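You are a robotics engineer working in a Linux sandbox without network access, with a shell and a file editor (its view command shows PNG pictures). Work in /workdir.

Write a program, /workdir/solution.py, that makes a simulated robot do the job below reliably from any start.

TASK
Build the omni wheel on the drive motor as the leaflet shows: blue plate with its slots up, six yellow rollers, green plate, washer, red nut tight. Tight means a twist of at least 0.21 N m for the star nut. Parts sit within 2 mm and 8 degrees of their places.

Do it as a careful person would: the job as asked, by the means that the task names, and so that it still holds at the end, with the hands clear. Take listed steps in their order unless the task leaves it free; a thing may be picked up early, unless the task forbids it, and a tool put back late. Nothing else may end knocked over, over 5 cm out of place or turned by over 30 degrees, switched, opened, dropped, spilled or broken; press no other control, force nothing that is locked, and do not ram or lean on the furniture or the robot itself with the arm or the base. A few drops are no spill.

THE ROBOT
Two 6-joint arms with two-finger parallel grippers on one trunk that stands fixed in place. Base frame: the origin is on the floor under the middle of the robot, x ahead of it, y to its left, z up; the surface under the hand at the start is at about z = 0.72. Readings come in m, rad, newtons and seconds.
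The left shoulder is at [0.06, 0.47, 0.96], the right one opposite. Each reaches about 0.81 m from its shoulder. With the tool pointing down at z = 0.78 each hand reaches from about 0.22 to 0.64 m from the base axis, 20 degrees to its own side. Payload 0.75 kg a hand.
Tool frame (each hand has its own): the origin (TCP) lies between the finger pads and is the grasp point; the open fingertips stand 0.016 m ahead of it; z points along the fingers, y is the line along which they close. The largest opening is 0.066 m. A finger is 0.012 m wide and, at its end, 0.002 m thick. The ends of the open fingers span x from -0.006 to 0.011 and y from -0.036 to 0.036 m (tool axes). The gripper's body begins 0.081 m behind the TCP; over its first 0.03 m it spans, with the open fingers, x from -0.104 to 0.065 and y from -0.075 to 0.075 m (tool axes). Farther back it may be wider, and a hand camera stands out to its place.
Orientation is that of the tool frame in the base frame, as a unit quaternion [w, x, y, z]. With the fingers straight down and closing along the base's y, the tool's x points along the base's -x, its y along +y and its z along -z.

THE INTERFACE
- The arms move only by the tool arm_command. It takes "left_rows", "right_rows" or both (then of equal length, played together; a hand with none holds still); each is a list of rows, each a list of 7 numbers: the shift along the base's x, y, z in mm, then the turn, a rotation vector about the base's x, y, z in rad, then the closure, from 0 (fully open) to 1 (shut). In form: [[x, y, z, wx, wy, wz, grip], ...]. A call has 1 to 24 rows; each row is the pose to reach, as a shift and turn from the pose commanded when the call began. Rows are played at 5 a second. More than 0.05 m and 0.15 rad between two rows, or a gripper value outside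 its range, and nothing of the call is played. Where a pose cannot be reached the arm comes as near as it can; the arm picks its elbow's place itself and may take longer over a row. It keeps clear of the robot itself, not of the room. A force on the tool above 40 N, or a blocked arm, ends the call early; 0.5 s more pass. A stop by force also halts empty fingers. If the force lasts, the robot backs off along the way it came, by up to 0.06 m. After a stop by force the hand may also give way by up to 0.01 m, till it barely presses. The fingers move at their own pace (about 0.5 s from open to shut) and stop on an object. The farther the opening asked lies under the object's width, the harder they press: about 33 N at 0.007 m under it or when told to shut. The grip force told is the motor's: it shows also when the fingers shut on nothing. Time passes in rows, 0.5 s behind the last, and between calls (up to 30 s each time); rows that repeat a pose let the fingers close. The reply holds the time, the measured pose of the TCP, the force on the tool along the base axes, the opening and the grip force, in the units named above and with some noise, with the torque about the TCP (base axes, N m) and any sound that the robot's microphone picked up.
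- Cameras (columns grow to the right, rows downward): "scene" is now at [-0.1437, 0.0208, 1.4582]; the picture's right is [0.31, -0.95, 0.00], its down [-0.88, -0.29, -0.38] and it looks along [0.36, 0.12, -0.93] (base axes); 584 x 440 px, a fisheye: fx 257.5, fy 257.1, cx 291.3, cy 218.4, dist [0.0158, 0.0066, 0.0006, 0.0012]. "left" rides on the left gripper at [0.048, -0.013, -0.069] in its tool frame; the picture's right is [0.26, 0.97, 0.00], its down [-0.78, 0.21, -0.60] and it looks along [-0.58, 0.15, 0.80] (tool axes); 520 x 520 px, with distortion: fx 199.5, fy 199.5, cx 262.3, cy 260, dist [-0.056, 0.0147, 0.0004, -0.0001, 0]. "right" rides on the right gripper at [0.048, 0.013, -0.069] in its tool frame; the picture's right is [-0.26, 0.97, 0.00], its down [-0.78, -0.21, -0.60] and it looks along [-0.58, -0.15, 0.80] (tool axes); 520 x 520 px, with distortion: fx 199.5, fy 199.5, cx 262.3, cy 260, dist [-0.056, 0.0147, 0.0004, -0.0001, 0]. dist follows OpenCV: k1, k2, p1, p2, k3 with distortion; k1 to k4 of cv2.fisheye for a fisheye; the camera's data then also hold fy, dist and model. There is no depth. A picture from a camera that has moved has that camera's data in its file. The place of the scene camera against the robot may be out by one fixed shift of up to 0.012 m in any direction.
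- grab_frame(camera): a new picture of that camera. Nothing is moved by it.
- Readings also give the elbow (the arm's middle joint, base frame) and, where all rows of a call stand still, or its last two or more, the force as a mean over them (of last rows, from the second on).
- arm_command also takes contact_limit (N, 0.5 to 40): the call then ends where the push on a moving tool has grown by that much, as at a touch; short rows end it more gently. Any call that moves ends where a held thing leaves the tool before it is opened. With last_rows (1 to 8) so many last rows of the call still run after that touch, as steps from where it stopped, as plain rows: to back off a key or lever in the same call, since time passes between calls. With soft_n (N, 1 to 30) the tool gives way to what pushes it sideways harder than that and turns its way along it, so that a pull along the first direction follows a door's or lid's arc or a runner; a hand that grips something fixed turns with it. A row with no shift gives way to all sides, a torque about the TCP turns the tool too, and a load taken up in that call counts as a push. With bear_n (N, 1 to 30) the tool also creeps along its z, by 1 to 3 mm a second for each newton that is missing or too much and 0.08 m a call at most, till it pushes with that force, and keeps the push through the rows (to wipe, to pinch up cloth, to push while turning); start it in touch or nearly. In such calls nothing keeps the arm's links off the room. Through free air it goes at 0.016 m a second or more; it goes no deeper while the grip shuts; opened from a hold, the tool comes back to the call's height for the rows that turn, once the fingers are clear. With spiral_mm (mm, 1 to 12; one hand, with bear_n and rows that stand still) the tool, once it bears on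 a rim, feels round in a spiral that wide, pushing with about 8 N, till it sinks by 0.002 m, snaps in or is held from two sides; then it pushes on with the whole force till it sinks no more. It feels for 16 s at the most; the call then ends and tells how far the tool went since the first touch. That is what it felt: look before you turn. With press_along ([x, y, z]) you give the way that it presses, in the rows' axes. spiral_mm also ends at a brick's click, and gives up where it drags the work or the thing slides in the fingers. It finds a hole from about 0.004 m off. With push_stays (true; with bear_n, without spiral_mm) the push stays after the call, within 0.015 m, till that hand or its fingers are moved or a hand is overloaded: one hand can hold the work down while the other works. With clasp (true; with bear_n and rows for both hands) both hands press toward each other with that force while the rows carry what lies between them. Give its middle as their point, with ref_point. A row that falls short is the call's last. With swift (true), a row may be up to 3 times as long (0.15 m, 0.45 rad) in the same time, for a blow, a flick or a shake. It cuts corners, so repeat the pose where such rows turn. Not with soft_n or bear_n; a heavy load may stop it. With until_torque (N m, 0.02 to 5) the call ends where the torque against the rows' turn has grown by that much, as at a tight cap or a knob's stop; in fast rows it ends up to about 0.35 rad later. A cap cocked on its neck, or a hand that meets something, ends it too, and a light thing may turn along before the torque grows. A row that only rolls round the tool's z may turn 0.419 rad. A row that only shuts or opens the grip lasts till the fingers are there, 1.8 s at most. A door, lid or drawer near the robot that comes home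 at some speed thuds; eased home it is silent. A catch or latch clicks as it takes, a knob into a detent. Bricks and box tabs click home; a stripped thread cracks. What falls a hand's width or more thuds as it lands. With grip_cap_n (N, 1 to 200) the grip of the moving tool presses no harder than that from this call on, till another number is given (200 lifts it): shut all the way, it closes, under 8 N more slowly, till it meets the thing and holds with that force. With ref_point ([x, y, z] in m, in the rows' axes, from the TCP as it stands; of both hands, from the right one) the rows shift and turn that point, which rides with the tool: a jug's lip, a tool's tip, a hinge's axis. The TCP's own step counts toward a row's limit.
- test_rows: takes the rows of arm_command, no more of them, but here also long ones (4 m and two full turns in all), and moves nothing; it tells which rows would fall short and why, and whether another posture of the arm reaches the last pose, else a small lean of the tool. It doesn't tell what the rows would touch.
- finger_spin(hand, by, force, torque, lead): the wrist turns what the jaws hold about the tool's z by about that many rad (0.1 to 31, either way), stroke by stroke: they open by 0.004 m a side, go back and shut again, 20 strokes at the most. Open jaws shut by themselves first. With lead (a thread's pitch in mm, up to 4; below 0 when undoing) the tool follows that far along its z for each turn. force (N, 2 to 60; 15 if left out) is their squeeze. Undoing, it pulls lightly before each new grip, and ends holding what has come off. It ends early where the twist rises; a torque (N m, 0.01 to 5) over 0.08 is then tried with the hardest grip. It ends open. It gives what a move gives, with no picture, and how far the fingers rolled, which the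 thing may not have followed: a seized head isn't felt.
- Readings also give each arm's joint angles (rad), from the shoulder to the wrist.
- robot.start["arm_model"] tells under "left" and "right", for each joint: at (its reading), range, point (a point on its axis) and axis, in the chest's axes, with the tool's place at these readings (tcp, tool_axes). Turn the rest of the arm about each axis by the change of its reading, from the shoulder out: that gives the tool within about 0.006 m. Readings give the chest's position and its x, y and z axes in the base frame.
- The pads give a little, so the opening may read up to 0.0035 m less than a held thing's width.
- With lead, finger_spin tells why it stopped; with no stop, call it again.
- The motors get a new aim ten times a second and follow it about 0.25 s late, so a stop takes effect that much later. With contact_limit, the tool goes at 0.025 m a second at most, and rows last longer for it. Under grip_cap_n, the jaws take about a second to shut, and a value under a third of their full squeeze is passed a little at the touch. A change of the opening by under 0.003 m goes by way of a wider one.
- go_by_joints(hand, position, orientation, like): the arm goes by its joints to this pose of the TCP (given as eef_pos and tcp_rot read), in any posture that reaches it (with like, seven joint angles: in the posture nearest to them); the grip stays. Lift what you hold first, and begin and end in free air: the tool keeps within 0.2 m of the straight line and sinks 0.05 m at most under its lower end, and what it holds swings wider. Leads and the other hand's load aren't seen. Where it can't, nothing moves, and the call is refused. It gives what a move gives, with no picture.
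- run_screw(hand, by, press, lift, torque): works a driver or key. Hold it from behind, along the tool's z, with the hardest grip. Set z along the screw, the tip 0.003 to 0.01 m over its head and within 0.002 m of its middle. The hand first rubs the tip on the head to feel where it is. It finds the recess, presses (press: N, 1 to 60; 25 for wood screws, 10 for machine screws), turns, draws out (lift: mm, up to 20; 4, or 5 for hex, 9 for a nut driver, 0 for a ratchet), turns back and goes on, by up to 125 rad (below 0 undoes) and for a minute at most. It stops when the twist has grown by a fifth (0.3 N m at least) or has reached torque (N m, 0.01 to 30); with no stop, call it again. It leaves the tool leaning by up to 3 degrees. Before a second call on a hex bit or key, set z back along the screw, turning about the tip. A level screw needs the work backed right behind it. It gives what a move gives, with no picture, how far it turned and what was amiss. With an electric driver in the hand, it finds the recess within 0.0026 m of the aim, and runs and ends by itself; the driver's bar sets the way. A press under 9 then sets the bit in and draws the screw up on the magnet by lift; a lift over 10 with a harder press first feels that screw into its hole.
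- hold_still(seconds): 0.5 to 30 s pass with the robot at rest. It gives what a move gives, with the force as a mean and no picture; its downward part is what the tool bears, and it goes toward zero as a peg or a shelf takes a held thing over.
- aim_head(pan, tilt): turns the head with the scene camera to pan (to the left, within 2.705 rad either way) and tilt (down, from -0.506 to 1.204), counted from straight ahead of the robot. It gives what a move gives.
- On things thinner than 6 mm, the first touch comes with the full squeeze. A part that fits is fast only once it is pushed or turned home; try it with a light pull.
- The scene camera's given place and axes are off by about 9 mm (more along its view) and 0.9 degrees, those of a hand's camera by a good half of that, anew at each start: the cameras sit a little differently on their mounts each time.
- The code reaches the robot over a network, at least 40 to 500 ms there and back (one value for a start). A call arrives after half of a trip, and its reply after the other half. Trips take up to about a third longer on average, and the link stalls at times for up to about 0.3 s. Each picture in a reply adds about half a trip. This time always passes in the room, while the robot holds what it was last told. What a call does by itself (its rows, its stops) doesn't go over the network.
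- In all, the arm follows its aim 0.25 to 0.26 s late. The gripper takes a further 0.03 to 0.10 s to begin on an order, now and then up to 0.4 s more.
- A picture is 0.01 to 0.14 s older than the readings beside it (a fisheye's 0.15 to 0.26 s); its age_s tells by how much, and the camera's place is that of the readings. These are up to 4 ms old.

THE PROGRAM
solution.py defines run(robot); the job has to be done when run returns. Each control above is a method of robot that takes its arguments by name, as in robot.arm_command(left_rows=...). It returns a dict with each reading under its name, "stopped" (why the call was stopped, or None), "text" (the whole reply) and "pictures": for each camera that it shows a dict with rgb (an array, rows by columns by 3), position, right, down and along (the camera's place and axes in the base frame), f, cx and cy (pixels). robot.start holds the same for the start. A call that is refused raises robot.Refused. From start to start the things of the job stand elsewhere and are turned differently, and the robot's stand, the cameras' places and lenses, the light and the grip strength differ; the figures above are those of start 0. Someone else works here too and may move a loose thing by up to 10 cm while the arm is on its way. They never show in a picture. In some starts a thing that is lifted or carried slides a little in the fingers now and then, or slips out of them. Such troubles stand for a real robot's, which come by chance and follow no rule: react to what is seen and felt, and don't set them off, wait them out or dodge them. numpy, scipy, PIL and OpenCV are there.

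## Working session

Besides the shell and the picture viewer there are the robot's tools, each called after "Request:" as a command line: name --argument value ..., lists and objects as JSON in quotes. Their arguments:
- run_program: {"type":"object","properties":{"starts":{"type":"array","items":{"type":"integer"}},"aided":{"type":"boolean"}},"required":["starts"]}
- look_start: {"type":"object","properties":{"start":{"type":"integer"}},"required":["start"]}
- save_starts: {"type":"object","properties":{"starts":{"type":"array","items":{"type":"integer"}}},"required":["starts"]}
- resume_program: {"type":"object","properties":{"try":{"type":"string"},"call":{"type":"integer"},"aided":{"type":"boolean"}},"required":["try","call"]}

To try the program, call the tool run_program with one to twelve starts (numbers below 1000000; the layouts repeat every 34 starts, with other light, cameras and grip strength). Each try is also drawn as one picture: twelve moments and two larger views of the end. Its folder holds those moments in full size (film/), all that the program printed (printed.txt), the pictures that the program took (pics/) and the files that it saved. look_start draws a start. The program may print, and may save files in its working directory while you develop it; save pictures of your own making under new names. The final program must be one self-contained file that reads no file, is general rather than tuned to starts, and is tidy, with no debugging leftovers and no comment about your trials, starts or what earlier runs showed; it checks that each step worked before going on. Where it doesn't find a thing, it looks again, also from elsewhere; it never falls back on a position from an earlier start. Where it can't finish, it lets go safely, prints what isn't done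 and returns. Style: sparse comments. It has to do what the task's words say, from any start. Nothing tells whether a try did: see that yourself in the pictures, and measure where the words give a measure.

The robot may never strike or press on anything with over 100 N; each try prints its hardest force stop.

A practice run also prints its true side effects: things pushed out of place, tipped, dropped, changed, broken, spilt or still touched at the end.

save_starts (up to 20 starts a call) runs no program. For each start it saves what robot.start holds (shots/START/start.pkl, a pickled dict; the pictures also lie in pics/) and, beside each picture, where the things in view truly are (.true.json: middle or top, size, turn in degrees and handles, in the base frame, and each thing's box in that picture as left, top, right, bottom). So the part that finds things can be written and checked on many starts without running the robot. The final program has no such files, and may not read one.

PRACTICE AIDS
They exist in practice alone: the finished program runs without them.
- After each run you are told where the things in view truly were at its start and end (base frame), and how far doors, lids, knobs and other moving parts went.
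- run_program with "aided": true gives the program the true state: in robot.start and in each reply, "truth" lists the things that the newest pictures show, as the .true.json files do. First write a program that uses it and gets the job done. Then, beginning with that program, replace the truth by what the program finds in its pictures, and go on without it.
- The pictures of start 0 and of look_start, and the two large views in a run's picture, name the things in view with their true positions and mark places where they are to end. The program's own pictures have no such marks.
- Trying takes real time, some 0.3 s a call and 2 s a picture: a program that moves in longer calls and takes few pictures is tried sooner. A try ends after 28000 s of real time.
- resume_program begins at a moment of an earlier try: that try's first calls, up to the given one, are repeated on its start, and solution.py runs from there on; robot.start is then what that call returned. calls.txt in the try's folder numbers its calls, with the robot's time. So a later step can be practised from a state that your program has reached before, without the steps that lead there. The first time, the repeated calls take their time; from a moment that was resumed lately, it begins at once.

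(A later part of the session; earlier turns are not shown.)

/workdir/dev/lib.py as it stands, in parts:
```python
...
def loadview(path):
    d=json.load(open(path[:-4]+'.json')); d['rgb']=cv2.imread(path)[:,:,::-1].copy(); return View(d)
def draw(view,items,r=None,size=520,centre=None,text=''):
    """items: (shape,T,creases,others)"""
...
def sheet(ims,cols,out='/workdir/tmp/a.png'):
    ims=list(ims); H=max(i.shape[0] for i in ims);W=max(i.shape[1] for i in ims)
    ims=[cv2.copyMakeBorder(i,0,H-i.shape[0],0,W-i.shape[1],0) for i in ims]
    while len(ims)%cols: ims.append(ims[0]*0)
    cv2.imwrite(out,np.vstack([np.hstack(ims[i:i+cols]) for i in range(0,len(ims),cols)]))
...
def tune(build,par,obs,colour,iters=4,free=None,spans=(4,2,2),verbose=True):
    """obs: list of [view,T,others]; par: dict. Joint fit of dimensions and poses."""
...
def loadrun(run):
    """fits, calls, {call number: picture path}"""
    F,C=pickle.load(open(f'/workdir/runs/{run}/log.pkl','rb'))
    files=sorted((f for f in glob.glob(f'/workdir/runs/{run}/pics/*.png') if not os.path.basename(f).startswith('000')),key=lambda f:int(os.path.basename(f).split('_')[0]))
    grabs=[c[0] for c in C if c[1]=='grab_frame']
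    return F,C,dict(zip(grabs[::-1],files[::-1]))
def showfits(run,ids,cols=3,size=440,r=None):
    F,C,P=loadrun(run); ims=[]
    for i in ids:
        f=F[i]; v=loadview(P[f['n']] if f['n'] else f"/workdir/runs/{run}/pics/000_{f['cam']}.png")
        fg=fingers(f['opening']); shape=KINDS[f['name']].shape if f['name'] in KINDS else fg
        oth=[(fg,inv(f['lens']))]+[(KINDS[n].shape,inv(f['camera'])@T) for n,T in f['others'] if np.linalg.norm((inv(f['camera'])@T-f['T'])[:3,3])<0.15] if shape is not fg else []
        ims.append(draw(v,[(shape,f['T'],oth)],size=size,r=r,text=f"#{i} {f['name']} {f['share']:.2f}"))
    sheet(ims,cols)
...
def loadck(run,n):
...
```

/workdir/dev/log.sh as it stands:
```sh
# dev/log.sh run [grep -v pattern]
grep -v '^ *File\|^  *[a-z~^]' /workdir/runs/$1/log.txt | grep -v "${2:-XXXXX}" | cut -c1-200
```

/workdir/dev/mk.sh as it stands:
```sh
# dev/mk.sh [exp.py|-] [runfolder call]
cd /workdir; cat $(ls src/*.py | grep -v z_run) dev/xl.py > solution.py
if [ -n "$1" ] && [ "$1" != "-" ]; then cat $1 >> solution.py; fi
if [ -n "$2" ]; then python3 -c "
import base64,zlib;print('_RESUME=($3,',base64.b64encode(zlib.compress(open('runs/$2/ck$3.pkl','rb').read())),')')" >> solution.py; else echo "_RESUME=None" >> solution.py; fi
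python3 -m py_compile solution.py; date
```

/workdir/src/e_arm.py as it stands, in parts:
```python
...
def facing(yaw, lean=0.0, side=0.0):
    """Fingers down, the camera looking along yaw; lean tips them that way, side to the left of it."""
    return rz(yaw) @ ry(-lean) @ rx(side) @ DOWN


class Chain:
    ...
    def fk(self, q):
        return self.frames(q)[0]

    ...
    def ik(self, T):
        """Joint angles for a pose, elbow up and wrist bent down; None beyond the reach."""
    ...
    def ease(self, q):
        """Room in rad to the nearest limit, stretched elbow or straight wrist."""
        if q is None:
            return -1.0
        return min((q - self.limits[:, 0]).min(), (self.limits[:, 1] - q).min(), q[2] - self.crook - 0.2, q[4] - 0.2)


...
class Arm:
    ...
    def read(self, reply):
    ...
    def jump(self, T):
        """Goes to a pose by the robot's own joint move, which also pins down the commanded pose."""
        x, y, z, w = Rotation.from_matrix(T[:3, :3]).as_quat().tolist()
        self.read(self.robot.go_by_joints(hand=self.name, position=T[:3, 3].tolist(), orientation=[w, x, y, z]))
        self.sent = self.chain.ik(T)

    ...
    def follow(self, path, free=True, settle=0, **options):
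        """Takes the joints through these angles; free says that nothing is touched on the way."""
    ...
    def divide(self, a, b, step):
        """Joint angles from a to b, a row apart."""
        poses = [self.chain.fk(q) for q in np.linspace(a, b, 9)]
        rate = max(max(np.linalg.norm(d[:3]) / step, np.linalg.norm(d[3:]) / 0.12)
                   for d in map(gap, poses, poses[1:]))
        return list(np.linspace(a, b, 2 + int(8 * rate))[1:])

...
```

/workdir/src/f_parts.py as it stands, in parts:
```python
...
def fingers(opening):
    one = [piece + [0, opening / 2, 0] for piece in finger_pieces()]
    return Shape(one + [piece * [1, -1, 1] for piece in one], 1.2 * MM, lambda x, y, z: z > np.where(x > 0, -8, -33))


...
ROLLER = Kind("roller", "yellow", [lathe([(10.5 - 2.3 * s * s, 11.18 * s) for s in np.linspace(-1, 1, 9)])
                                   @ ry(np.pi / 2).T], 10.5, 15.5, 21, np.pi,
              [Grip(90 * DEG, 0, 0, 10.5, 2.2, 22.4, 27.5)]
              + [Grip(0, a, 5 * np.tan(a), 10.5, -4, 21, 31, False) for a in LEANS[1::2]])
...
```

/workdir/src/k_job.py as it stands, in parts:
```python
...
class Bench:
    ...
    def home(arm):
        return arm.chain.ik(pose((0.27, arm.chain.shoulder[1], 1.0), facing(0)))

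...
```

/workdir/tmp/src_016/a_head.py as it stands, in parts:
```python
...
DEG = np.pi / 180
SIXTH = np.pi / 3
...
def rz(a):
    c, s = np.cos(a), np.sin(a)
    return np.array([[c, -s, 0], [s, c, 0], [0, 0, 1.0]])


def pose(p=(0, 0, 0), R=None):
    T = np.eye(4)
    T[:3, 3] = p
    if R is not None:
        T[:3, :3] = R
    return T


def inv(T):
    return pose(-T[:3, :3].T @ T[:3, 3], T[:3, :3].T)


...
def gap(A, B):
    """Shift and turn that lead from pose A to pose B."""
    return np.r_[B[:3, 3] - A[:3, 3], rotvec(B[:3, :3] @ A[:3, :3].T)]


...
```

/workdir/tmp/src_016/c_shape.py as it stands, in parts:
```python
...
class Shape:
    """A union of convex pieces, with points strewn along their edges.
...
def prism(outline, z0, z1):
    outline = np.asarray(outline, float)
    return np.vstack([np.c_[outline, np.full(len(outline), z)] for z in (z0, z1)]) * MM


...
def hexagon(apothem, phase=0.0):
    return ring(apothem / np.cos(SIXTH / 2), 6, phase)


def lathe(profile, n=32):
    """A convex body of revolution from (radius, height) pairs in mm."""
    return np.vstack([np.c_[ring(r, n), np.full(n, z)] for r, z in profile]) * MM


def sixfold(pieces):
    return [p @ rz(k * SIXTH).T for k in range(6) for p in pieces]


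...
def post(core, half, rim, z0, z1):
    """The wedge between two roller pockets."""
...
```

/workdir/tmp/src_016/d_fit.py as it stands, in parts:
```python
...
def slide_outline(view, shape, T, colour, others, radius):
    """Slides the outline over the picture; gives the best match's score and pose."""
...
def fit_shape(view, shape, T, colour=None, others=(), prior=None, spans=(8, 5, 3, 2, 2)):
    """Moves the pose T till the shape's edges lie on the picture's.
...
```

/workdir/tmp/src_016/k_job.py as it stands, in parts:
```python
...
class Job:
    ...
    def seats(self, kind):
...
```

```bash
cd /workdir && for s in 0 6 22 29; do sh dev/log.sh 017_start$s | grep "fingers\|motor@" | cut -c1-170; done; cat > tmp/t.py <<'E'
exec(open('dev/lib.py').read())
F,C,P=loadrun('017_start29'); ims=[]
for i in (34,35,37,41,50,54):
    f=F[i]; v=loadview(P[f['n']]); fg=fingers(f['opening'])
    ims.append(draw(v,[(ROLLER.shape,f['T']),(fg,inv(f['lens']))],size=500,r=90,text=f"#{i}"))
sheet(ims,3)
E
python3 tmp/t.py
```

```text
   0      fit#0 fingers pic 0 share 0.98 n 91 odd 5 blur 11.8 d [3.1, 7.3, 5.7, -0.1, -0.2, -0.3]
   2      fit#1 fingers pic 0 share 0.98 n 103 odd 1 blur 12.0 d [3.8, 0.0, -3.0, 0.2, 0.2, -0.1]
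  23    60 motor motor@[447.2, 13.0, 718.8] yaw -1.6 tilt 0.0 leaflet [0.5512 0.2945] -2.5472180924858687
   0      fit#0 fingers pic 0 share 0.99 n 118 odd 10 blur 11.7 d [-7.0, 1.2, -13.2, -0.2, -0.3, -0.2]
   2      fit#1 fingers pic 0 share 0.99 n 97 odd 1 blur 11.8 d [0.8, -3.3, 0.2, -0.0, 0.3, -0.2]
  19    59 motor motor@[451.7, 66.5, 719.1] yaw 0.4 tilt 0.1 leaflet [0.5249 0.358 ] -1.3117935529732347
   0      fit#0 fingers pic 0 share 0.98 n 108 odd 4 blur 11.8 d [0.8, 0.7, -7.9, 0.4, -0.3, 0.3]
   2      fit#1 fingers pic 0 share 0.99 n 86 odd 8 blur 12.0 d [-2.3, -4.3, 9.5, 0.4, -0.0, 0.7]
  21    63 motor motor@[450.5, 62.9, 718.8] yaw -1.0 tilt 0.1 leaflet [0.5556 0.3483] -2.455294849951741
   0      fit#0 fingers pic 0 share 0.99 n 103 odd 5 blur 11.8 d [1.6, 5.4, -2.2, 0.2, -0.4, -0.6]
   2      fit#1 fingers pic 0 share 0.98 n 95 odd 2 blur 11.9 d [-2.6, -5.9, -0.2, -0.1, -0.0, 0.4]
  19    58 motor motor@[451.5, -88.8, 718.0] yaw -1.4 tilt 0.1 leaflet [0.5504 0.2   ] -0.9112253600583139
```

View /workdir/tmp/a.png

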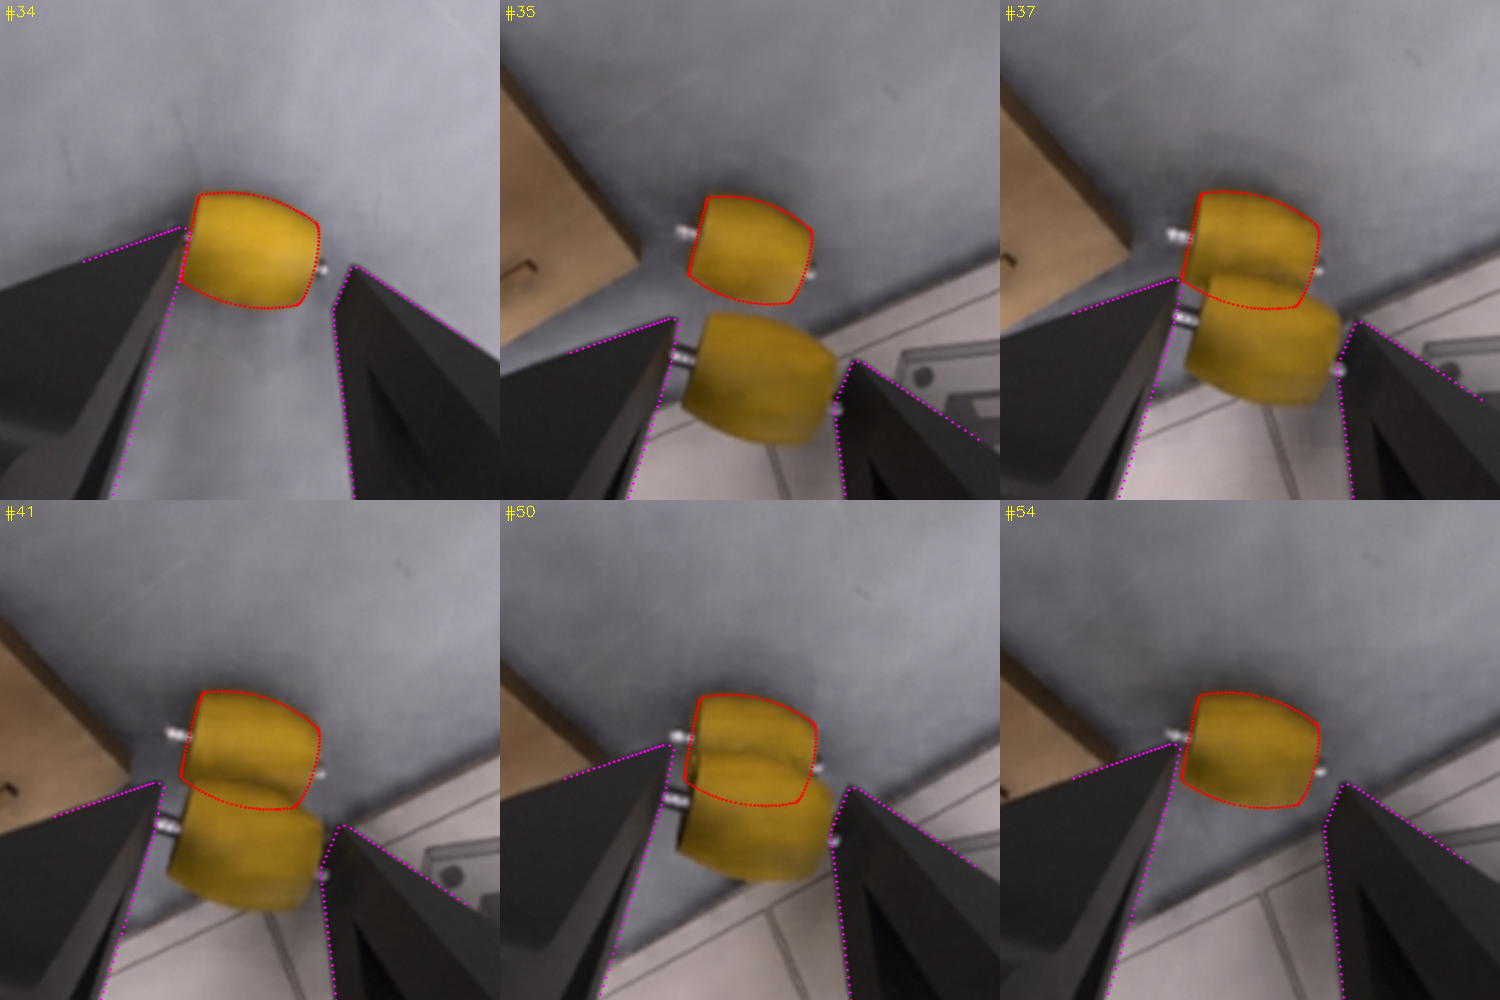

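```bash
cd /workdir && cat > tmp/t.py <<'E'
exec(open('dev/lib.py').read())
F,C,P=loadrun('017_start29'); ims=[]
f=F[35]; v=loadview(P[f['n']]); fg=fingers(f['opening'])
T=inv(f['lens'])@pose((0.002,0,0.012),rz(np.pi/2))
s,T=slide_outline(v,ROLLER.shape,T,'yellow',[],12)
fit=fit_shape(v,ROLLER.shape,T,'yellow',[(fg,inv(f['lens']))])
print(fit.share,(f['lens']@fit.T)[:3,3]*1e3,(f['lens']@fit.T)[:3,0], f['opening'])
for n,name,k,r in C:
    if n in range(83,100): print(n,name,r.get('left_opening'),r.get('left_grip_force'),r.get('left_wrist_force'),r.get('left_eef_pos'))
E
python3 tmp/t.py; sh dev/log.sh 017_start29 "checkpoint\|choose" | awk '($1>=171 && $1<=190)||($1>=255 && $1<=270)' | cut -c1-175
```

```text
0.9795460964982765 [ 0.9826 -0.0531 15.516 ] [-0.0568  0.9939 -0.094 ] 0.0298
83 arm_command 0.0277 0.0 [3.1, -3.0, -3.5] [0.3466, 0.2751, 0.7756]
84 grab_frame None None None None
85 arm_command 0.0277 0.0 [-1.4, 0.4, -4.4] [0.3447, 0.2736, 0.7832]
86 grab_frame None None None None
87 arm_command 0.0277 0.1 [-1.8, 2.1, 1.9] [0.3449, 0.2747, 0.7635]
88 arm_command 0.0277 0.0 [-2.0, 2.0, 1.7] [0.3449, 0.2749, 0.7565]
89 grab_frame None None None None
90 arm_command 0.0277 0.2 [-2.4, 2.2, 2.4] [0.3442, 0.2748, 0.7518]
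91 arm_command 0.0277 0.3 [-3.6, 1.7, 5.8] [0.3436, 0.2719, 0.7481]
92 arm_command 0.0281 0.5 [-4.0, 1.4, 1.3] [0.3435, 0.2723, 0.7481]
93 arm_command 0.028 0.0 [-2.8, 0.4, 0.8] [0.3441, 0.2735, 0.7482]
94 arm_command 0.0278 0.4 [-4.0, 2.1, 7.0] [0.3443, 0.2725, 0.7454]
95 arm_command 0.0262 32.9 [-4.2, 3.2, 6.6] [0.3446, 0.2723, 0.7453]
96 arm_command 0.0298 18.6 [-0.6, 0.3, 0.6] [0.3439, 0.2723, 0.7453]
97 hold_still 0.0298 18.1 [-0.1, 0.7, 0.6] [0.3444, 0.2726, 0.7454]
98 arm_command 0.0298 18.6 [0.2, 0.2, -2.9] [0.3445, 0.2744, 0.7823]
99 arm_command 0.0298 18.7 [1.0, -1.2, 2.6] [0.4152, 0.2195, 0.7794]
 171      fit#61 roller pic 171 share 0.85 n 13 odd 4 blur 3.2 d [-3.3, -0.0, 15.5, 0.0, 12.2, -16.1]
 171   330 spotted roller@[422.1, 172.4, 725.0] yaw -55.1 tilt 0.3 | err [5.1, -4.6, -6.0] yaw -1.1 tilt 123
 171   330 plan left roller@[422.1, 172.4, 725.0] yaw -55.1 tilt 0.3 | err [5.1, -4.6, -6.0] yaw -1.1 tilt 123 0 4
 173   340   follow l err [-0.9, 4.8, -8.4, 0.7, 2.6, 0.1] half [4.6, 16.7, 6.7, 4.8, 3.4, 3.9] bend 1.39
 174      fit#62 roller pic 174 share 0.96 n 32 odd 5 blur 9.4 d [-3.9, 3.5, -2.1, 1.3, -6.9, -5.1]
 174   340 seen roller@[418.2, 174.6, 729.2] yaw -54.4 tilt 8.4 | err [1.2, -2.4, -1.8] yaw -0.4 tilt 123
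 175   342   follow l err [0.0, 0.1, 0.1, 0.3, -0.1, -0.4] half [6.3, 13.5, 6.1, 6.5, 3.6, 4.0] bend 1.29
 176      fit#63 roller pic 176 share 0.97 n 28 odd 2 blur 0.9 d [0.2, -0.7, 2.2, 0.6, 0.9, 0.1]
 176   342 seen roller@[418.5, 174.4, 729.1] yaw -54.2 tilt 7.7 | err [1.5, -2.6, -1.9] yaw -0.2 tilt 123
 177   344   follow l err [2.7, 2.0, 1.9, -0.3, -0.2, 0.4] half [6.3, 13.5, 6.1, 6.4, 3.4, 4.0] bend 1.28
 178   346   slide [-2.7, -1.9, -7.9] extra [-1.9, -2.3, 0.1] err [1.0, 0.3, -0.6] | q-pred [2.0, 1.9, -1.4, -0.2, -2.3, -0.4] pred [-6, 16, 1, 0, -14, -16]
 179      fit#64 roller pic 179 share 0.97 n 36 odd 1 blur 0.9 d [-0.1, 0.2, 0.8, -0.0, 0.1, -0.4]
 179   346 seen roller@[418.4, 174.1, 729.2] yaw -53.9 tilt 7.7 | err [1.4, -2.9, -1.8] yaw 0.1 tilt 123
 179   346 gate [-1.3, -0.5, 0.7, 0.4, 0.3, -0.5]
 180   348   slide [-0.8, -1.0, -5.5] extra [-0.2, 0.2, -0.1] err [-0.6, 0.5, -1.0] | q-pred [0.4, 1.5, 1.0, -1.3, -1.9, 0.8] pred [-3, 11, 0, 1, -10, -5]
 181   349   slide [1.0, -0.8, -3.1] extra [5.6, 1.4, 2.4] err [-1.1, 1.2, -0.5] | q-pred [-0.0, 0.8, 0.9, 0.0, 2.6, -0.0] pred [0, 12, -10, 0, 3, 4]
 182   350   slide [1.1, -1.2, 0.5] extra [-0.1, 0.2, -0.2] err [-0.1, 0.7, 0.1] | q-pred [-0.1, -0.2, 0.5, 1.5, 1.9, -1.3] pred [0, 2, -7, 0, 4, 1]
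 182   350 landed [0.1, -0.7, -0.1, -0.1, -0.1, -0.4]
 183   351   slide [0.1, -0.7, -2.1] extra [-1.1, 1.5, -1.4] err [0.5, 0.2, 0.4] | q-pred [0.4, -0.1, -1.2, -0.1, 1.3, 1.8] pred [0, 4, 0, 0, -7, 0]
 184   352 closed 0.0255 32.4
 185   354 trouble the grip on the roller failed
 187   357   follow l err [-0.8, -1.4, -1.3, -0.2, 0.3, 0.3] half [4.8, 13.7, 7.0, 5.9, 2.3, 4.3] bend 1.26
 187   357 plan left roller@[418.4, 174.1, 729.2] yaw -53.9 tilt 7.7 | err [1.4, -2.9, -1.8] yaw 0.1 tilt 123 0 4
 188      fit#65 roller pic 188 share 0.02 n 1 odd 0 blur 0.7 d [0.0, -0.0, 0.1, -0.0, -0.0, 0.0]
 188      fit#66 roller pic 188 share 1.00 n 31 odd 7 blur 6.2 d [-2.0, -5.4, -0.7, -5.1, 0.3, 13.8]
 188   357 seen roller@[420.0, 179.5, 727.6] yaw -50.8 tilt 0.5 | err [0.0, -1.5, -2.4] yaw 0.2 tilt 146
 189   362   follow l err [0.4, -0.9, 0.6, -0.1, 0.1, -0.3] half [4.8, 13.7, 7.0, 5.9, 2.3, 4.3] bend 1.41
 190      fit#67 roller pic 190 share 1.00 n 30 odd 5 blur 0.9 d [1.3, 0.1, 0.6, -0.3, 1.3, 0.8]
 190   362 seen roller@[420.2, 179.3, 728.0] yaw -50.8 tilt 0.9 | err [0.2, -1.7, -2.0] yaw 0.2 tilt 146
 255      fit#94 blue plate pic 255 share 0.89 n 188 odd 2 blur 0.7 d [0.0, -0.2, -0.3, 0.6, -0.0, 0.5]
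 255      fit#95 roller pic 255 share 0.99 n 21 odd 1 blur 2.1 d [0.7, -0.1, 0.4, 0.0, -0.3, 0.4]
 255   486 sits [0.3, -0.1, 0.3, 0.3, 0.0, 0.5] roller@[478.6, -71.0, 804.6] yaw -60.6 tilt 1.1 | err [-1.4, -3.0, -2.4] yaw 0.4 tilt 15
 255   486 plan right roller@[360.6, -7.0, 723.4] yaw 55.1 tilt 0.2 | err [0.6, -5.0, -6.6] yaw -0.9 tilt 0 0 2
 257   505   follow r err [-1.2, -0.3, -0.1, -0.4, 0.1, 0.2] half [4.3, 7.9, 7.0, 1.9, 3.2, 6.4] bend 0.84
 258      fit#96 roller pic 258 share 1.00 n 32 odd 1 blur 1.9 d [1.1, 0.8, -2.3, -1.0, 0.8, 1.0]
 258   505 seen roller@[360.2, -6.3, 724.8] yaw 55.0 tilt 1.0 | err [0.2, -4.3, -5.2] yaw -1.0 tilt 0
 259   507   follow r err [-0.3, -0.8, -0.5, -0.1, 0.4, -0.0] half [4.0, 8.0, 7.2, 1.9, 2.6, 6.4] bend 0.87
 260   509   slide [0.4, 0.8, -5.5] extra [0.6, -1.4, -0.0] err [-0.5, -0.1, 0.2] | q-pred [0.9, -0.8, 1.2, -0.8, -3.0, 1.8] pred [0, 10, 0, -1, -11, 0]
 261      fit#97 roller pic 261 share 1.00 n 36 odd 1 blur 0.8 d [-0.1, 0.5, -2.0, -0.0, 0.2, -0.4]
 261   509 seen roller@[359.7, -5.9, 725.8] yaw 55.3 tilt 0.8 | err [-0.3, -3.9, -4.2] yaw -0.7 tilt 0
 261   509 gate [-0.0, 0.5, 0.8, -0.2, -0.2, 0.2]
 262   510   slide [0.3, 1.1, -5.3] extra [2.8, 1.9, 3.4] err [0.7, 0.0, 0.8] | q-pred [-0.5, -1.0, -1.9, 0.4, -0.0, -0.9] pred [0, 20, -20, 0, 9, 0]
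 263   511   slide [-0.4, 0.4, -5.0] extra [-2.6, 0.3, -2.0] err [0.6, -0.2, -0.7] | q-pred [-0.9, 2.9, -3.3, -0.4, 1.4, -0.6] pred [1, 9, 0, 0, -10, 2]
 263   511 landed [-0.6, 0.2, 0.7, 0.1, -0.3, 0.3]
 264   512   slide [-0.6, 0.2, -1.3] extra [-0.3, -0.7, -0.5] err [0.4, 1.1, 0.9] | q-pred [0.3, 1.1, -5.1, 0.5, 1.6, -0.3] pred [1, 0, 5, 0, -7, 2]
 265   514 closed 0.0259 32.7
 266   515 trouble the grip on the roller failed
 268   518   follow r err [-1.2, -1.5, -7.5, -0.6, 0.3, -0.2] half [4.1, 8.0, 6.8, 1.9, 3.1, 6.4] bend 0.84
 268   518 plan right roller@[321.9, -114.9, 724.9] yaw 24.9 tilt 0.7 | err [-3.1, 0.1, -5.1] yaw -0.1 tilt 0 0 1
 269   535 STOPPED stopped in row 23 (right hand): the held thing left the tool; the commanded pose is now the measured one
 269   535 trouble stopped in row 23 (right hand): the held thing left the tool; the commanded pose is now the measured one
 270   536 plan right roller@[377.4, -108.2, 725.8] yaw -73.1 tilt 1.0 | err [-0.6, -4.2, -5.2] yaw 0.9 tilt 101 0 0
```

```bash
cd /workdir && sh dev/log.sh 017_start6 "checkpoint" | awk '($1>=246 && $1<=285)' | cut -c1-175; sh dev/log.sh 017_start6 "checkpoint" | grep "choose" | sed -n '7,9p' | cut -c1-100;  sh dev/log.sh 017_start6  | awk '($1>=416 && $1<=423)||($1>=541 && $1<=551)||($1>=705 && $1<=708)' | grep -v follow| cut -c1-175
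```

```text
 246      fit#100 blue plate pic 246 share 0.88 n 145 odd 2 blur 0.7 d [0.2, -0.3, -0.2, -0.2, 0.1, -0.5]
 246      fit#101 roller pic 246 share 0.99 n 27 odd 2 blur 2.0 d [-1.4, -1.0, -0.2, -0.1, 0.1, 0.2]
 246   490 sits [0.2, 0.5, -0.8, 0.4, 0.2, 0.4] roller@[447.1, 98.1, 805.2] yaw -178.9 tilt 0.1 | err [-2.9, -0.9, -1.8] yaw 0.1 tilt 15
 246   490 choose [[3.6]]
 246   490 plan left roller@[348.9, 52.1, 726.7] yaw -20.0 tilt 0.7 | err [-3.1, 1.1, -3.3] yaw -4.0 tilt 0 0 0
 249   511   follow l err [-0.4, 0.2, -1.0, 0.3, 0.1, -0.5] half [4.8, 11.2, 5.5, 2.3, 2.2, 5.2] bend 1.05
 250      fit#102 roller pic 250 share 1.00 n 34 odd 1 blur 9.8 d [0.3, 2.8, -0.2, 3.2, 2.1, -3.1]
 250   511 seen roller@[349.0, 50.0, 728.9] yaw -16.2 tilt 0.3 | err [-3.0, -1.0, -1.1] yaw -0.2 tilt 0
 251   513   follow l err [-0.6, -0.5, 1.0, -0.3, -0.1, 0.4] half [4.7, 11.1, 5.5, 2.1, 2.2, 5.1] bend 0.98
 252   514   slide [0.7, 0.6, -6.9] extra [3.6, 2.4, -0.1] err [0.1, 0.5, 0.8] | q-pred [1.5, -3.3, 3.3, -1.5, -0.8, 1.9] pred [1, 11, 3, 2, -16, 0]
 253      fit#103 roller pic 253 share 1.00 n 40 odd 2 blur 0.9 d [-0.1, 0.4, 0.9, 0.2, 0.4, -0.0]
 253   514 seen roller@[348.9, 49.7, 728.8] yaw -16.1 tilt 0.5 | err [-3.1, -1.3, -1.2] yaw -0.1 tilt 0
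 253   514 gate [-0.2, -1.0, -0.8, 0.6, -0.2, -0.2]
 254   516   slide [0.1, -1.6, -7.0] extra [-2.4, -4.2, 2.0] err [-0.5, 2.3, -0.3] | q-pred [0.8, -2.4, 6.2, 1.4, 2.1, 0.9] pred [-1, 23, -19, 0, 1, -3]
 255   517   slide [0.7, -2.7, -3.8] extra [-0.2, 0.1, 0.1] err [-0.2, -0.3, -0.4] | q-pred [-0.7, 2.5, -3.3, -0.1, 2.2, 0.0] pred [-2, 16, -19, 0, 2, -1]
 255   517 landed [0.2, 0.3, 0.4, -0.1, -0.5, -0.2]
 256   518   slide [0.2, 0.3, -1.6] extra [0.1, -0.4, 0.0] err [-0.2, -0.6, 0.3] | q-pred [-0.2, 0.8, -2.7, -0.2, 1.5, 0.0] pred [0, 4, -1, 0, -1, 0]
 257   520 closed 0.021 33.0
 258   521   follow l err [-0.2, 0.7, -2.7, 0.2, 0.2, 0.1] half [4.3, 11.4, 6.5, 2.2, 1.2, 4.6] bend 0.94
 259      fit#104 roller pic 259 share 0.99 n 35 odd 0 blur 2.4 d [0.0, 0.1, -0.7, -0.5, -0.2, -0.3]
 259   521 held [1.2, -0.1, 0.1, -0.2, -0.7, 0.2] roller@[348.9, 50.6, 764.5] yaw -15.8 tilt 0.1 | err [-3.1, -0.4, -1.5] yaw 0.2 tilt 0
 260   532   follow l err [0.1, 1.6, -0.9, 0.1, 0.2, -0.1] half [4.3, 11.4, 6.5, 2.2, 1.2, 4.6] bend 1.24
 261      fit#105 roller pic 261 share 0.20 n 4 odd 0 blur 0.8 d [0.1, -0.0, 0.1, 0.0, -0.2, 0.0]
 261      fit#106 roller pic 261 share 1.00 n 22 odd 0 blur 9.3 d [0.2, -1.8, 1.3, 0.4, -0.2, 0.1]
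 261   532 held [1.9, -0.0, 2.3, 0.0, -0.4, 0.4] roller@[417.3, 82.4, 843.5] yaw 60.4 tilt 0.1 | err [-2.7, -0.6, -1.5] yaw -0.6 tilt 24
 261      fit#107 motor pic 261 share 0.82 n 180 odd 0 blur 1.8 d [0.1, -0.2, 0.2, -0.0, -0.1, 0.1]
 261      fit#108 blue plate pic 261 share 0.88 n 55 odd 1 blur 0.8 d [-0.2, -0.4, -0.0, -0.4, -0.2, 0.0]
 262   536   follow l err [2.2, -0.2, 0.1, 0.2, -0.2, 0.1] half [4.0, 11.3, 6.6, 2.4, 1.3, 4.4] bend 1.26
 263   537   slide [-1.8, -0.8, -3.8] extra [-1.5, -2.5, -0.3] err [0.3, 1.0, -0.7] | q-pred [-0.1, -1.4, 5.8, 5.7, -6.2, -1.2] pred [-3, 6, 2, 0, -4, -13]
 264      fit#109 roller pic 264 share 1.00 n 32 odd 1 blur 0.8 d [-0.1, 0.0, -0.3, 0.7, -1.1, -0.4]
 264   537 held [1.8, 0.2, 2.2, 1.3, 0.0, 0.7] roller@[418.0, 80.7, 825.4] yaw 60.7 tilt 0.7 | err [-2.0, -1.3, -1.6] yaw -1.3 tilt 24
 264      fit#110 motor pic 264 share 0.81 n 231 odd 2 blur 0.4 d [0.4, -0.1, 0.2, 0.0, 0.0, 0.1]
 264      fit#111 blue plate pic 264 share 0.87 n 36 odd 1 blur 0.6 d [0.0, 0.3, 0.1, -0.2, -0.2, -0.1]
 264   537 gate [0.0, -0.5, 0.8, 0.4, -0.9, -0.2]
 265   539   slide [-0.2, -0.2, -4.0] extra [0.2, 0.0, -0.6] err [-0.3, -0.2, 0.1] | q-pred [-0.4, -1.3, 2.4, -0.7, -2.9, -1.6] pred [0, 7, 1, 0, -7, -2]
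 266   540   slide [0.2, 0.4, -3.3] extra [2.6, 2.8, -0.5] err [-0.0, -0.9, -0.8] | q-pred [-1.4, 4.1, -4.7, 0.8, 2.3, -0.2] pred [1, 4, 6, 0, -11, 1]
 267   541   slide [0.0, 0.9, 0.8] extra [0.9, -0.9, 1.2] err [0.5, -0.1, -1.3] | q-pred [-0.2, 0.8, 0.4, 2.6, -2.6, -1.1] pred [1, 0, 0, -1, 3, 3]
 268   542   slide [-0.5, 0.1, 1.3] extra [0.1, 0.3, -0.1] err [0.4, 0.4, -1.5] | q-pred [0.8, -0.1, 0.6, -0.8, -0.6, 1.3] pred [0, 0, 0, 0, 2, 0]
 269   544   follow l err [1.3, -0.6, -0.3, -0.0, 0.1, -0.2] half [4.4, 11.3, 7.2, 2.4, 1.7, 4.4] bend 1.27
 270   545   slide [0.2, -2.8, 1.3] extra [-4.4, -1.0, -2.3] err [-1.3, 2.0, -2.2] | q-pred [-0.3, 1.9, 0.1, 3.0, 0.4, -1.9] pred [-4, 0, 0, 4, 0, -14]
 271      fit#112 roller pic 271 share 1.00 n 33 odd 0 blur 0.8 d [0.0, 0.0, -0.3, 0.2, -0.1, -0.2]
 271   545 held [1.8, 0.3, 2.1, 1.5, 0.1, 0.6] roller@[416.6, 82.0, 824.2] yaw 61.5 tilt 0.4 | err [-3.4, -1.0, -1.8] yaw -1.5 tilt 25
 271      fit#113 motor pic 271 share 0.79 n 233 odd 2 blur 0.3 d [0.0, -0.3, -0.1, 0.0, 0.0, 0.0]
 271      fit#114 blue plate pic 271 share 0.83 n 32 odd 1 blur 0.6 d [-0.1, -0.2, 0.2, -0.2, -0.3, -0.0]
 271   545 gate [0.9, -1.4, 2.2, -0.1, -0.7, -1.2]
 272   547   slide [0.7, -1.1, -2.6] extra [3.0, 3.3, -1.1] err [-0.3, 0.5, -0.1] | q-pred [0.4, -1.0, 0.1, -1.1, -2.3, 1.1] pred [0, 7, 0, 0, -5, 0]
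 273   548   slide [0.1, -0.3, -3.1] extra [0.4, 0.0, 0.1] err [0.6, 1.0, -1.5] | q-pred [2.2, 2.1, 1.7, -0.0, -3.0, 0.5] pred [0, 6, 0, 0, -5, 0]
 274   549   slide [-0.6, -1.0, 1.5] extra [-3.0, -1.9, -2.2] err [0.6, 1.3, -2.0] | q-pred [2.4, 0.3, 1.5, 0.6, -1.5, 3.4] pred [-3, 0, 0, 2, 0, -6]
 275   550   slide [-0.6, -1.3, 2.0] extra [-0.5, 0.6, -2.6] err [0.2, 0.7, -2.2] | q-pred [1.3, 1.0, -0.9, 0.2, 0.3, -2.2] pred [-3, 0, 0, 1, 0, -4]
 276   553   follow l err [0.0, -1.2, 2.9, -0.0, -0.3, -0.2] half [4.7, 11.2, 7.5, 1.0, 1.3, 4.4] bend 1.33
 277   555   slide [5.0, -9.9, 11.7] extra [-2.2, -5.9, 4.9] err [-2.6, 2.1, -2.8] | q-pred [-1.4, 0.7, 7.9, 0.4, -8.0, -0.6] pred [-6, 15, -74, -6, 73, -1]
 278      fit#115 roller pic 278 share 1.00 n 33 odd 0 blur 0.7 d [-0.0, -0.0, -0.0, 0.2, 0.1, 0.0]
 278   555 held [1.8, 0.2, 2.1, 1.4, 0.3, 0.6] roller@[415.0, 82.6, 823.9] yaw 62.6 tilt 0.4 | err [-3.0, -1.4, -1.1] yaw -1.4 tilt 24
 278      fit#116 motor pic 278 share 0.84 n 244 odd 0 blur 0.3 d [-0.0, 0.1, -0.2, 0.0, 0.0, -0.1]
 278      fit#117 blue plate pic 278 share 0.65 n 19 odd 2 blur 0.6 d [-0.3, 0.1, 0.8, 0.0, 0.0, -0.0]
 278      fit#118 blue plate pic 278 share 0.91 n 22 odd 1 blur 6.4 d [-0.8, -0.6, 3.6, -2.2, 3.4, -3.0]
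 278   555 gate [3.7, -1.1, 0.9, -1.1, -3.7, -2.7]
 279   559   follow l err [0.5, 2.9, -0.2, -0.1, -0.1, 0.0] half [4.7, 11.3, 8.9, 1.1, 2.0, 4.4] bend 1.47
 280   563   slide [21.1, -44.1, 51.4] extra [-0.1, -4.1, 6.1] err [-10.3, 16.4, -17.9] | q-pred [4.7, 20.4, 20.3, -0.8, 38.0, -4.0] pred [-26, 48, -293, -35, 259, 18]
 281      fit#119 roller pic 281 share 0.99 n 36 odd 3 blur 0.7 d [0.1, -0.4, -0.6, 0.2, 0.1, 0.7]
 281   563 held [2.2, 0.1, 2.2, 1.1, 0.7, 1.0] roller@[408.0, 98.1, 806.8] yaw 67.4 tilt 2.0 | err [-3.0, -0.9, -1.2] yaw -1.6 tilt 13
 281      fit#120 motor pic 281 share 0.84 n 187 odd 1 blur 0.5 d [-0.0, -0.2, -0.1, 0.1, 0.1, 0.0]
 281      fit#121 blue plate pic 281 share 0.05 n 1 odd 0 blur 0.8 d [-0.0, 0.0, 0.0, 0.0, 0.0, 0.0]
 281      fit#122 blue plate pic 281 share 0.67 n 20 odd 1 blur 6.5 d [-1.1, 1.4, 1.5, 2.8, 3.1, 2.5]
 281   563 gate [5.2, -11.6, 25.2, -1.6, -7.1, -2.7]
 283   572   follow l err [6.1, -4.2, 6.2, -0.6, -0.3, 0.1] half [4.9, 10.8, 10.7, 1.5, 3.7, 5.1] bend 1.65
 284   572 trouble the rows must be a list of 1 to 24 entries
 285   574 stopover 1.3141372031455272 0 [ 0.2985 -0.0007  0.7305]
 246   490 choose [[3.6]]
 312   622 choose [[26.4]]
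 376   713 choose [[26.3]]
 419      fit#147 roller pic 419 share 0.00 n 0 odd 0 blur 2.6 d [0.0, 0.0, 0.0, 0.0, 0.0, 0.0]
 419      fit#148 roller pic 419 share 0.00 n 0 odd 0 blur 7.0 d [0.0, 0.0, 0.0, 0.0, 0.0, -0.0]
 419   777 trouble the roller is not where it was set down
 420   779 checkpoint
 423      fit#149 roller pic 423 share 0.99 n 23 odd 2 blur 4.3 d [-0.1, -2.2, 4.7, -1.5, 6.4, -11.6]
 423   785 spotted roller@[299.1, -3.9, 730.2] yaw 57.7 tilt 3.4 | err [-2.9, -1.9, 0.2] yaw -2.3 tilt 34
 423   785 choose [[26.3]]
 423   785 plan left roller@[299.1, -3.9, 730.2] yaw 57.7 tilt 3.4 | err [-2.9, -1.9, 0.2] yaw -2.3 tilt 34 0 0
 543      fit#173 roller pic 543 share 1.00 n 32 odd 1 blur 0.6 d [-0.2, -0.5, 2.2, 0.1, -0.5, 0.2]
 543   960 seen roller@[300.1, -4.5, 734.1] yaw 59.2 tilt 0.2 | err [-1.9, -4.5, 4.1] yaw -0.8 tilt 34
 545      fit#174 roller pic 545 share 1.00 n 30 odd 0 blur 0.6 d [-0.1, -0.4, 1.2, 0.0, -0.2, 0.3]
 545   962 seen roller@[300.1, -4.5, 733.8] yaw 58.9 tilt 0.2 | err [-1.9, -4.5, 3.8] yaw -1.1 tilt 34
 547      fit#175 roller pic 547 share 1.00 n 34 odd 0 blur 0.6 d [0.0, 0.0, 0.4, -0.1, 0.1, -0.2]
 547   964 seen roller@[300.0, -4.5, 733.8] yaw 59.2 tilt 0.2 | err [-2.0, -4.5, 3.8] yaw -0.8 tilt 34
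 549   968   slide [1.2, -2.6, -4.8] extra [1.3, -2.8, 3.5] err [0.2, 1.9, -0.4] | q-pred [1.5, -0.0, -3.2, -0.2, 3.6, -0.2] pred [0, 19, -16, 0, 6, 0]
 550      fit#176 roller pic 550 share 0.00 n 0 odd 0 blur 0.8 d [0.0, 0.0, 0.0, -0.0, 0.0, -0.0]
 550      fit#177 roller pic 550 share 0.00 n 0 odd 0 blur 8.3 d [0.0, 0.0, 0.0, 0.0, 0.0, -0.0]
 550   968 trouble the roller is no longer where it was
 705  1192 closed 0.0206 33.3
 707      fit#208 roller pic 707 share 0.00 n 0 odd 0 blur 2.1 d [0.0, 0.0, 0.0, -0.0, 0.0, -0.0]
 707      fit#209 roller pic 707 share 0.00 n 0 odd 0 blur 8.3 d [0.0, 0.0, 0.0, 0.0, 0.0, 0.0]
 707  1193 trouble the roller can't be made out in the hand
 708  1195 checkpoint
 708  1195 stopover 1.247954927983479 0 [ 0.2982 -0.2686  0.7305]
```

```bash
cd /workdir && cat > tmp/t.py <<'E'
exec(open('dev/lib.py').read())
F,C,P=loadrun('017_start0'); ids=[i for i,f in enumerate(F) if f['name']=='green plate']
print([(i,F[i]['n'],round(F[i]['share'],2)) for i in ids])
showfits('017_start0',[ids[k] for k in (1,3,8,12,-3,-1)],cols=3,size=500)
E
python3 tmp/t.py
```

```text
[(11, 25, np.float64(0.2)), (181, 423, np.float64(0.91)), (182, 426, np.float64(0.84)), (183, 428, np.float64(0.84)), (184, 431, np.float64(0.81)), (185, 440, np.float64(0.85)), (186, 442, np.float64(0.88)), (187, 445, np.float64(0.83)), (188, 452, np.float64(0.82)), (189, 455, np.float64(0.85)), (190, 464, np.float64(0.89)), (191, 467, np.float64(0.89)), (192, 478, np.float64(0.82)), (193, 481, np.float64(0.79)), (194, 481, np.float64(0.79)), (195, 491, np.float64(0.86)), (196, 494, np.float64(0.79)), (197, 494, np.float64(0.81)), (198, 503, np.float64(0.92)), (199, 506, np.float64(0.91)), (200, 515, np.float64(0.88)), (201, 518, np.float64(0.92)), (202, 528, np.float64(0.81)), (203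, 531, np.float64(0.76)), (204, 531, np.float64(0.78)), (205, 541, np.float64(0.9)), (206, 544, np.float64(0.84)), (207, 553, np.float64(0.88)), (208, 556, np.float64(0.91))]
```

View /workdir/tmp/a.png

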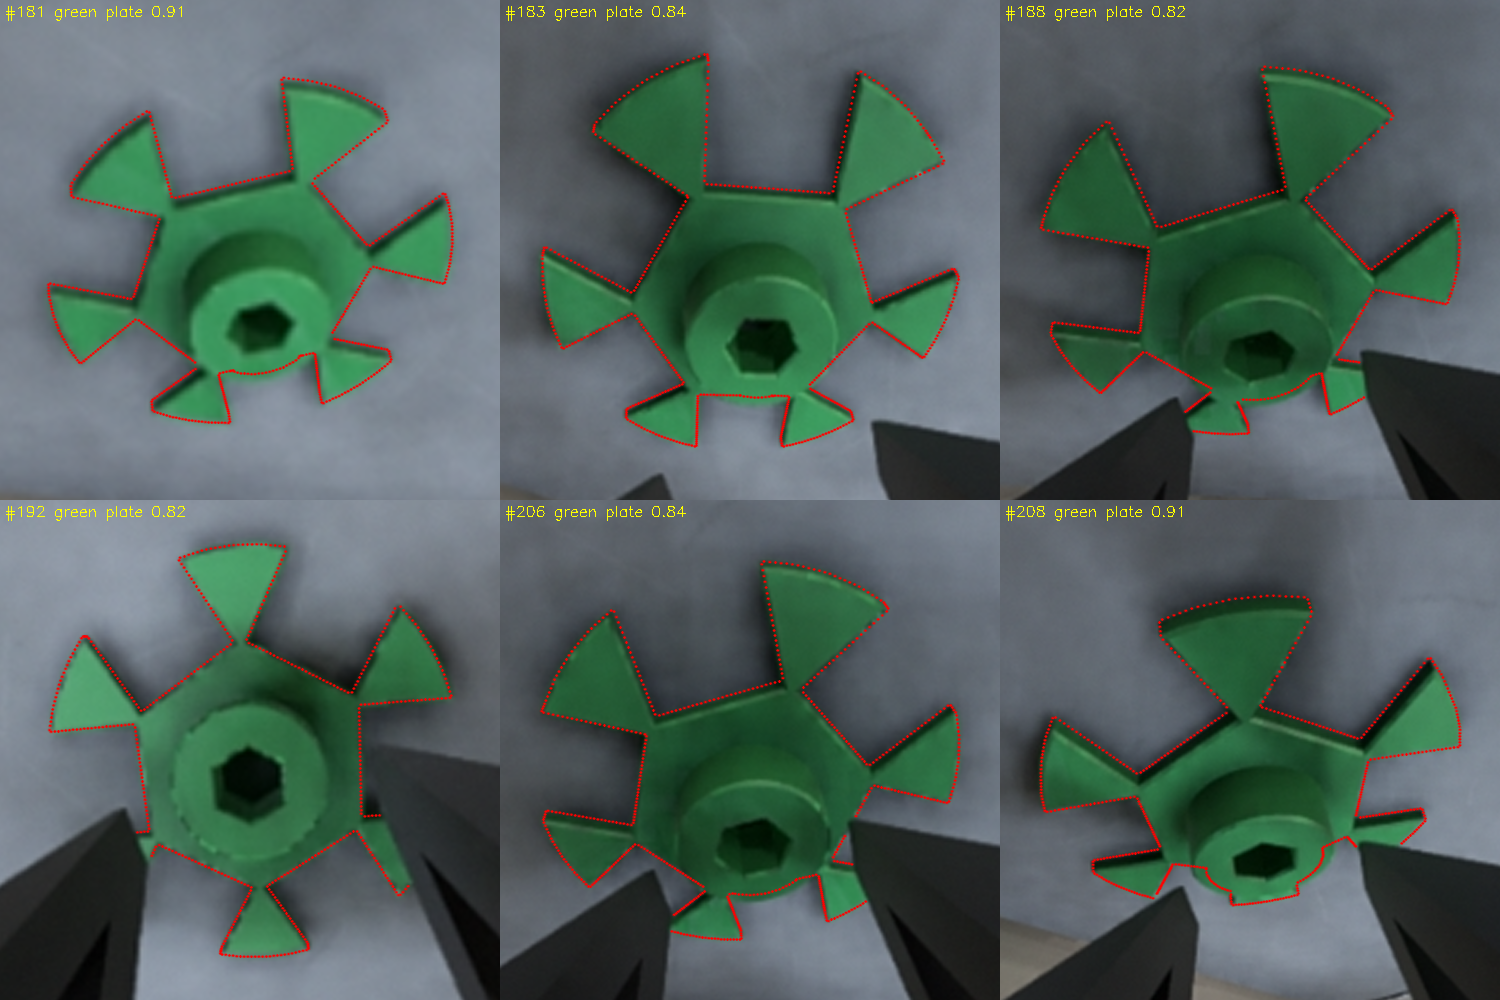

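```bash
cd /workdir
cat > tmp/t.py <<'E'
exec(open('dev/lib.py').read())
for n in (246,285):
    j=loadck('017_start6',n)[0]; R=j.seats[0].part.T[:3,:3]; print(np.abs(R@R.T-np.eye(3)).max())
F,C,P=loadrun('017_start0'); ids=[i for i,f in enumerate(F) if f['name']=='green plate'][1:]
def mk(core,half,rim,t,hub,h):
    return Shape([prism(hexagon(core, SIXTH / 2), 0, t), lathe([(hub, 0), (hub, h)], 24)]+ sixfold([post(core, half, rim, 0, t)]))
obs=[[loadview(P[F[i]['n']]),F[i]['T'],[(fingers(F[i]['opening']),inv(F[i]['lens']))]] for i in ids[::2]]
tune(mk,dict(core=22.69,half=11.8,rim=42.5,t=3.5,hub=14.8,h=16),obs,'green',free=['core','half','t','hub'],iters=3)
print([t for t in C[-3][3].get('truth',[]) or []][:1])
E
python3 tmp/t.py
cat > tmp/e.py <<'E'
def main(job):
    arm=job.arms[0]; r=job.robot; out=[]
    for a in job.arms:
        a.jump(a.chain.fk(a.q + [0, -0.15, 0.12, 0, 0.03, 0])); a.follow(a.divide(a.q, job.home(a), 0.045))
    A=arm.chain.fk(arm.sent)
    for y in (0.05,0.3,0.47):
      for z in (0.74,0.775):
        for lean in (0,20,-15):
            for yaw in range(-180,180,30):
                R=facing(yaw*DEG,lean*DEG); xs=np.arange(0.36,0.215,-0.0065)
                P=[pose((0.36,y,0.92),R)]+[pose((x,y,z),R) for x in xs]
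                if arm.chain.ease(arm.chain.ik(P[1]))<0.1 or arm.chain.ease(arm.chain.ik(P[-1]))<0.1 or abs(arm.chain.ik(P[1])[5])>2.9: continue
                rows=[[*(gap(A,T)*[1e3,1e3,1e3,1,1,1]),0.5] for T in P]
                try: t=r.test_rows(left_rows=np.array(rows).tolist())['text']
                except r.Refused as e: t='REF '+str(e)
                out.append((y,z,lean,yaw,P,t))
    pickle.dump(out,open('deck.pkl','wb')); print(len(out),out[0][-1][:500])
E
sh dev/mk.sh tmp/e.py
```

```text
0.007359292513759108
1.709644519492889
[  0.902 175.349] {'core': 22.65, 'half': 11.78, 'rim': 42.5, 't': 3.36, 'hub': 14.43, 'h': 16}
[  0.901 175.903] {'core': 22.64, 'half': 11.78, 'rim': 42.5, 't': 3.35, 'hub': 14.33, 'h': 16}
[  0.9   175.786] {'core': 22.64, 'half': 11.78, 'rim': 42.5, 't': 3.34, 'hub': 14.3, 'h': 16}
[{'name': 'slotted plate', 'centre': [0.45, 0.015, 0.805], 'size': [0.082, 0.085, 0.01], 'yaw': 30.0, 'tilt': 0, 'foot_top_z': [0.8, 0.81]}]
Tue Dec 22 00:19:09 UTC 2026
```

Request:
run_program --starts '[0]' --aided true

```text
start 0: the program ran to its end; ended at 23 s after 144 calls; force stops 0; side effects: none; picture: runs/018_start0/film.png
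truly, at the start (base frame, m): slotted plate middle [0.392, -0.138, 0.742], turned -71.0 degrees; wheel roller middle [0.278, 0.31, 0.73], turned -59.0 degrees; wheel roller middle [0.281, 0.178, 0.73], turned 8.0 degrees; wheel roller middle [0.286, 0.049, 0.73], turned -111.0 degrees; wheel roller middle [0.364, 0.063, 0.73], turned -4.0 degrees; wheel roller middle [0.332, 0.163, 0.739], turned 120.0 degrees; wheel roller middle [0.417, 0.138, 0.73], turned 88.0 degrees; cover plate middle [0.558, -0.148, 0.728], turned 31.0 degrees; thick washer middle [0.406, -0.222, 0.741], turned -81.0 degrees; star nut middle [0.355, -0.014, 0.732], turned 143.0 degrees; plate holder middle [0.397, -0.167, 0.731], turned -81.0 degrees; roller holder middle [0.355, 0.2, 0.726], turned -90.0 degrees; wheel leaflet middle [0.543, 0.301, 0.853], turned -90.0 degrees
truly, at the end (base frame, m): slotted plate middle [0.392, -0.138, 0.742], turned -71.0 degrees; wheel roller middle [0.278, 0.31, 0.73], turned -59.0 degrees; wheel roller middle [0.281, 0.178, 0.73], turned 8.0 degrees; wheel roller middle [0.286, 0.049, 0.73], turned -111.0 degrees; wheel roller middle [0.364, 0.063, 0.73], turned -4.0 degrees; wheel roller middle [0.332, 0.163, 0.739], turned 120.0 degrees; wheel roller middle [0.417, 0.138, 0.73], turned 88.0 degrees; cover plate middle [0.558, -0.148, 0.728], turned 31.0 degrees; thick washer middle [0.406, -0.222, 0.741], turned -81.0 degrees; star nut middle [0.355, -0.014, 0.732], turned 143.0 degrees; wheel leaflet middle [0.543, 0.301, 0.853], turned -90.0 degrees; roller holder middle [0.355, 0.2, 0.726], turned -90.0 degrees; plate holder middle [0.397, -0.167, 0.731], turned -81.0 degrees
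140 left hand would fall short: row 1, 2, 3, 4, 5, 6, 7, 8, 9, 10, 11, 12, 13, 14, 15, 16, 17, 18, 19, 20, 21, 22, 23, 24 (row 1: joint 6 at its end (1 is at the shoulder); short by 0.126 m and 0.908 rad; no clear posture reaches the last pose from here; it does with the tool turned by [-0.192, 0.192, 0.0] rad about the base axes)
real 78 sim 8 calls 144 troubles 0
```

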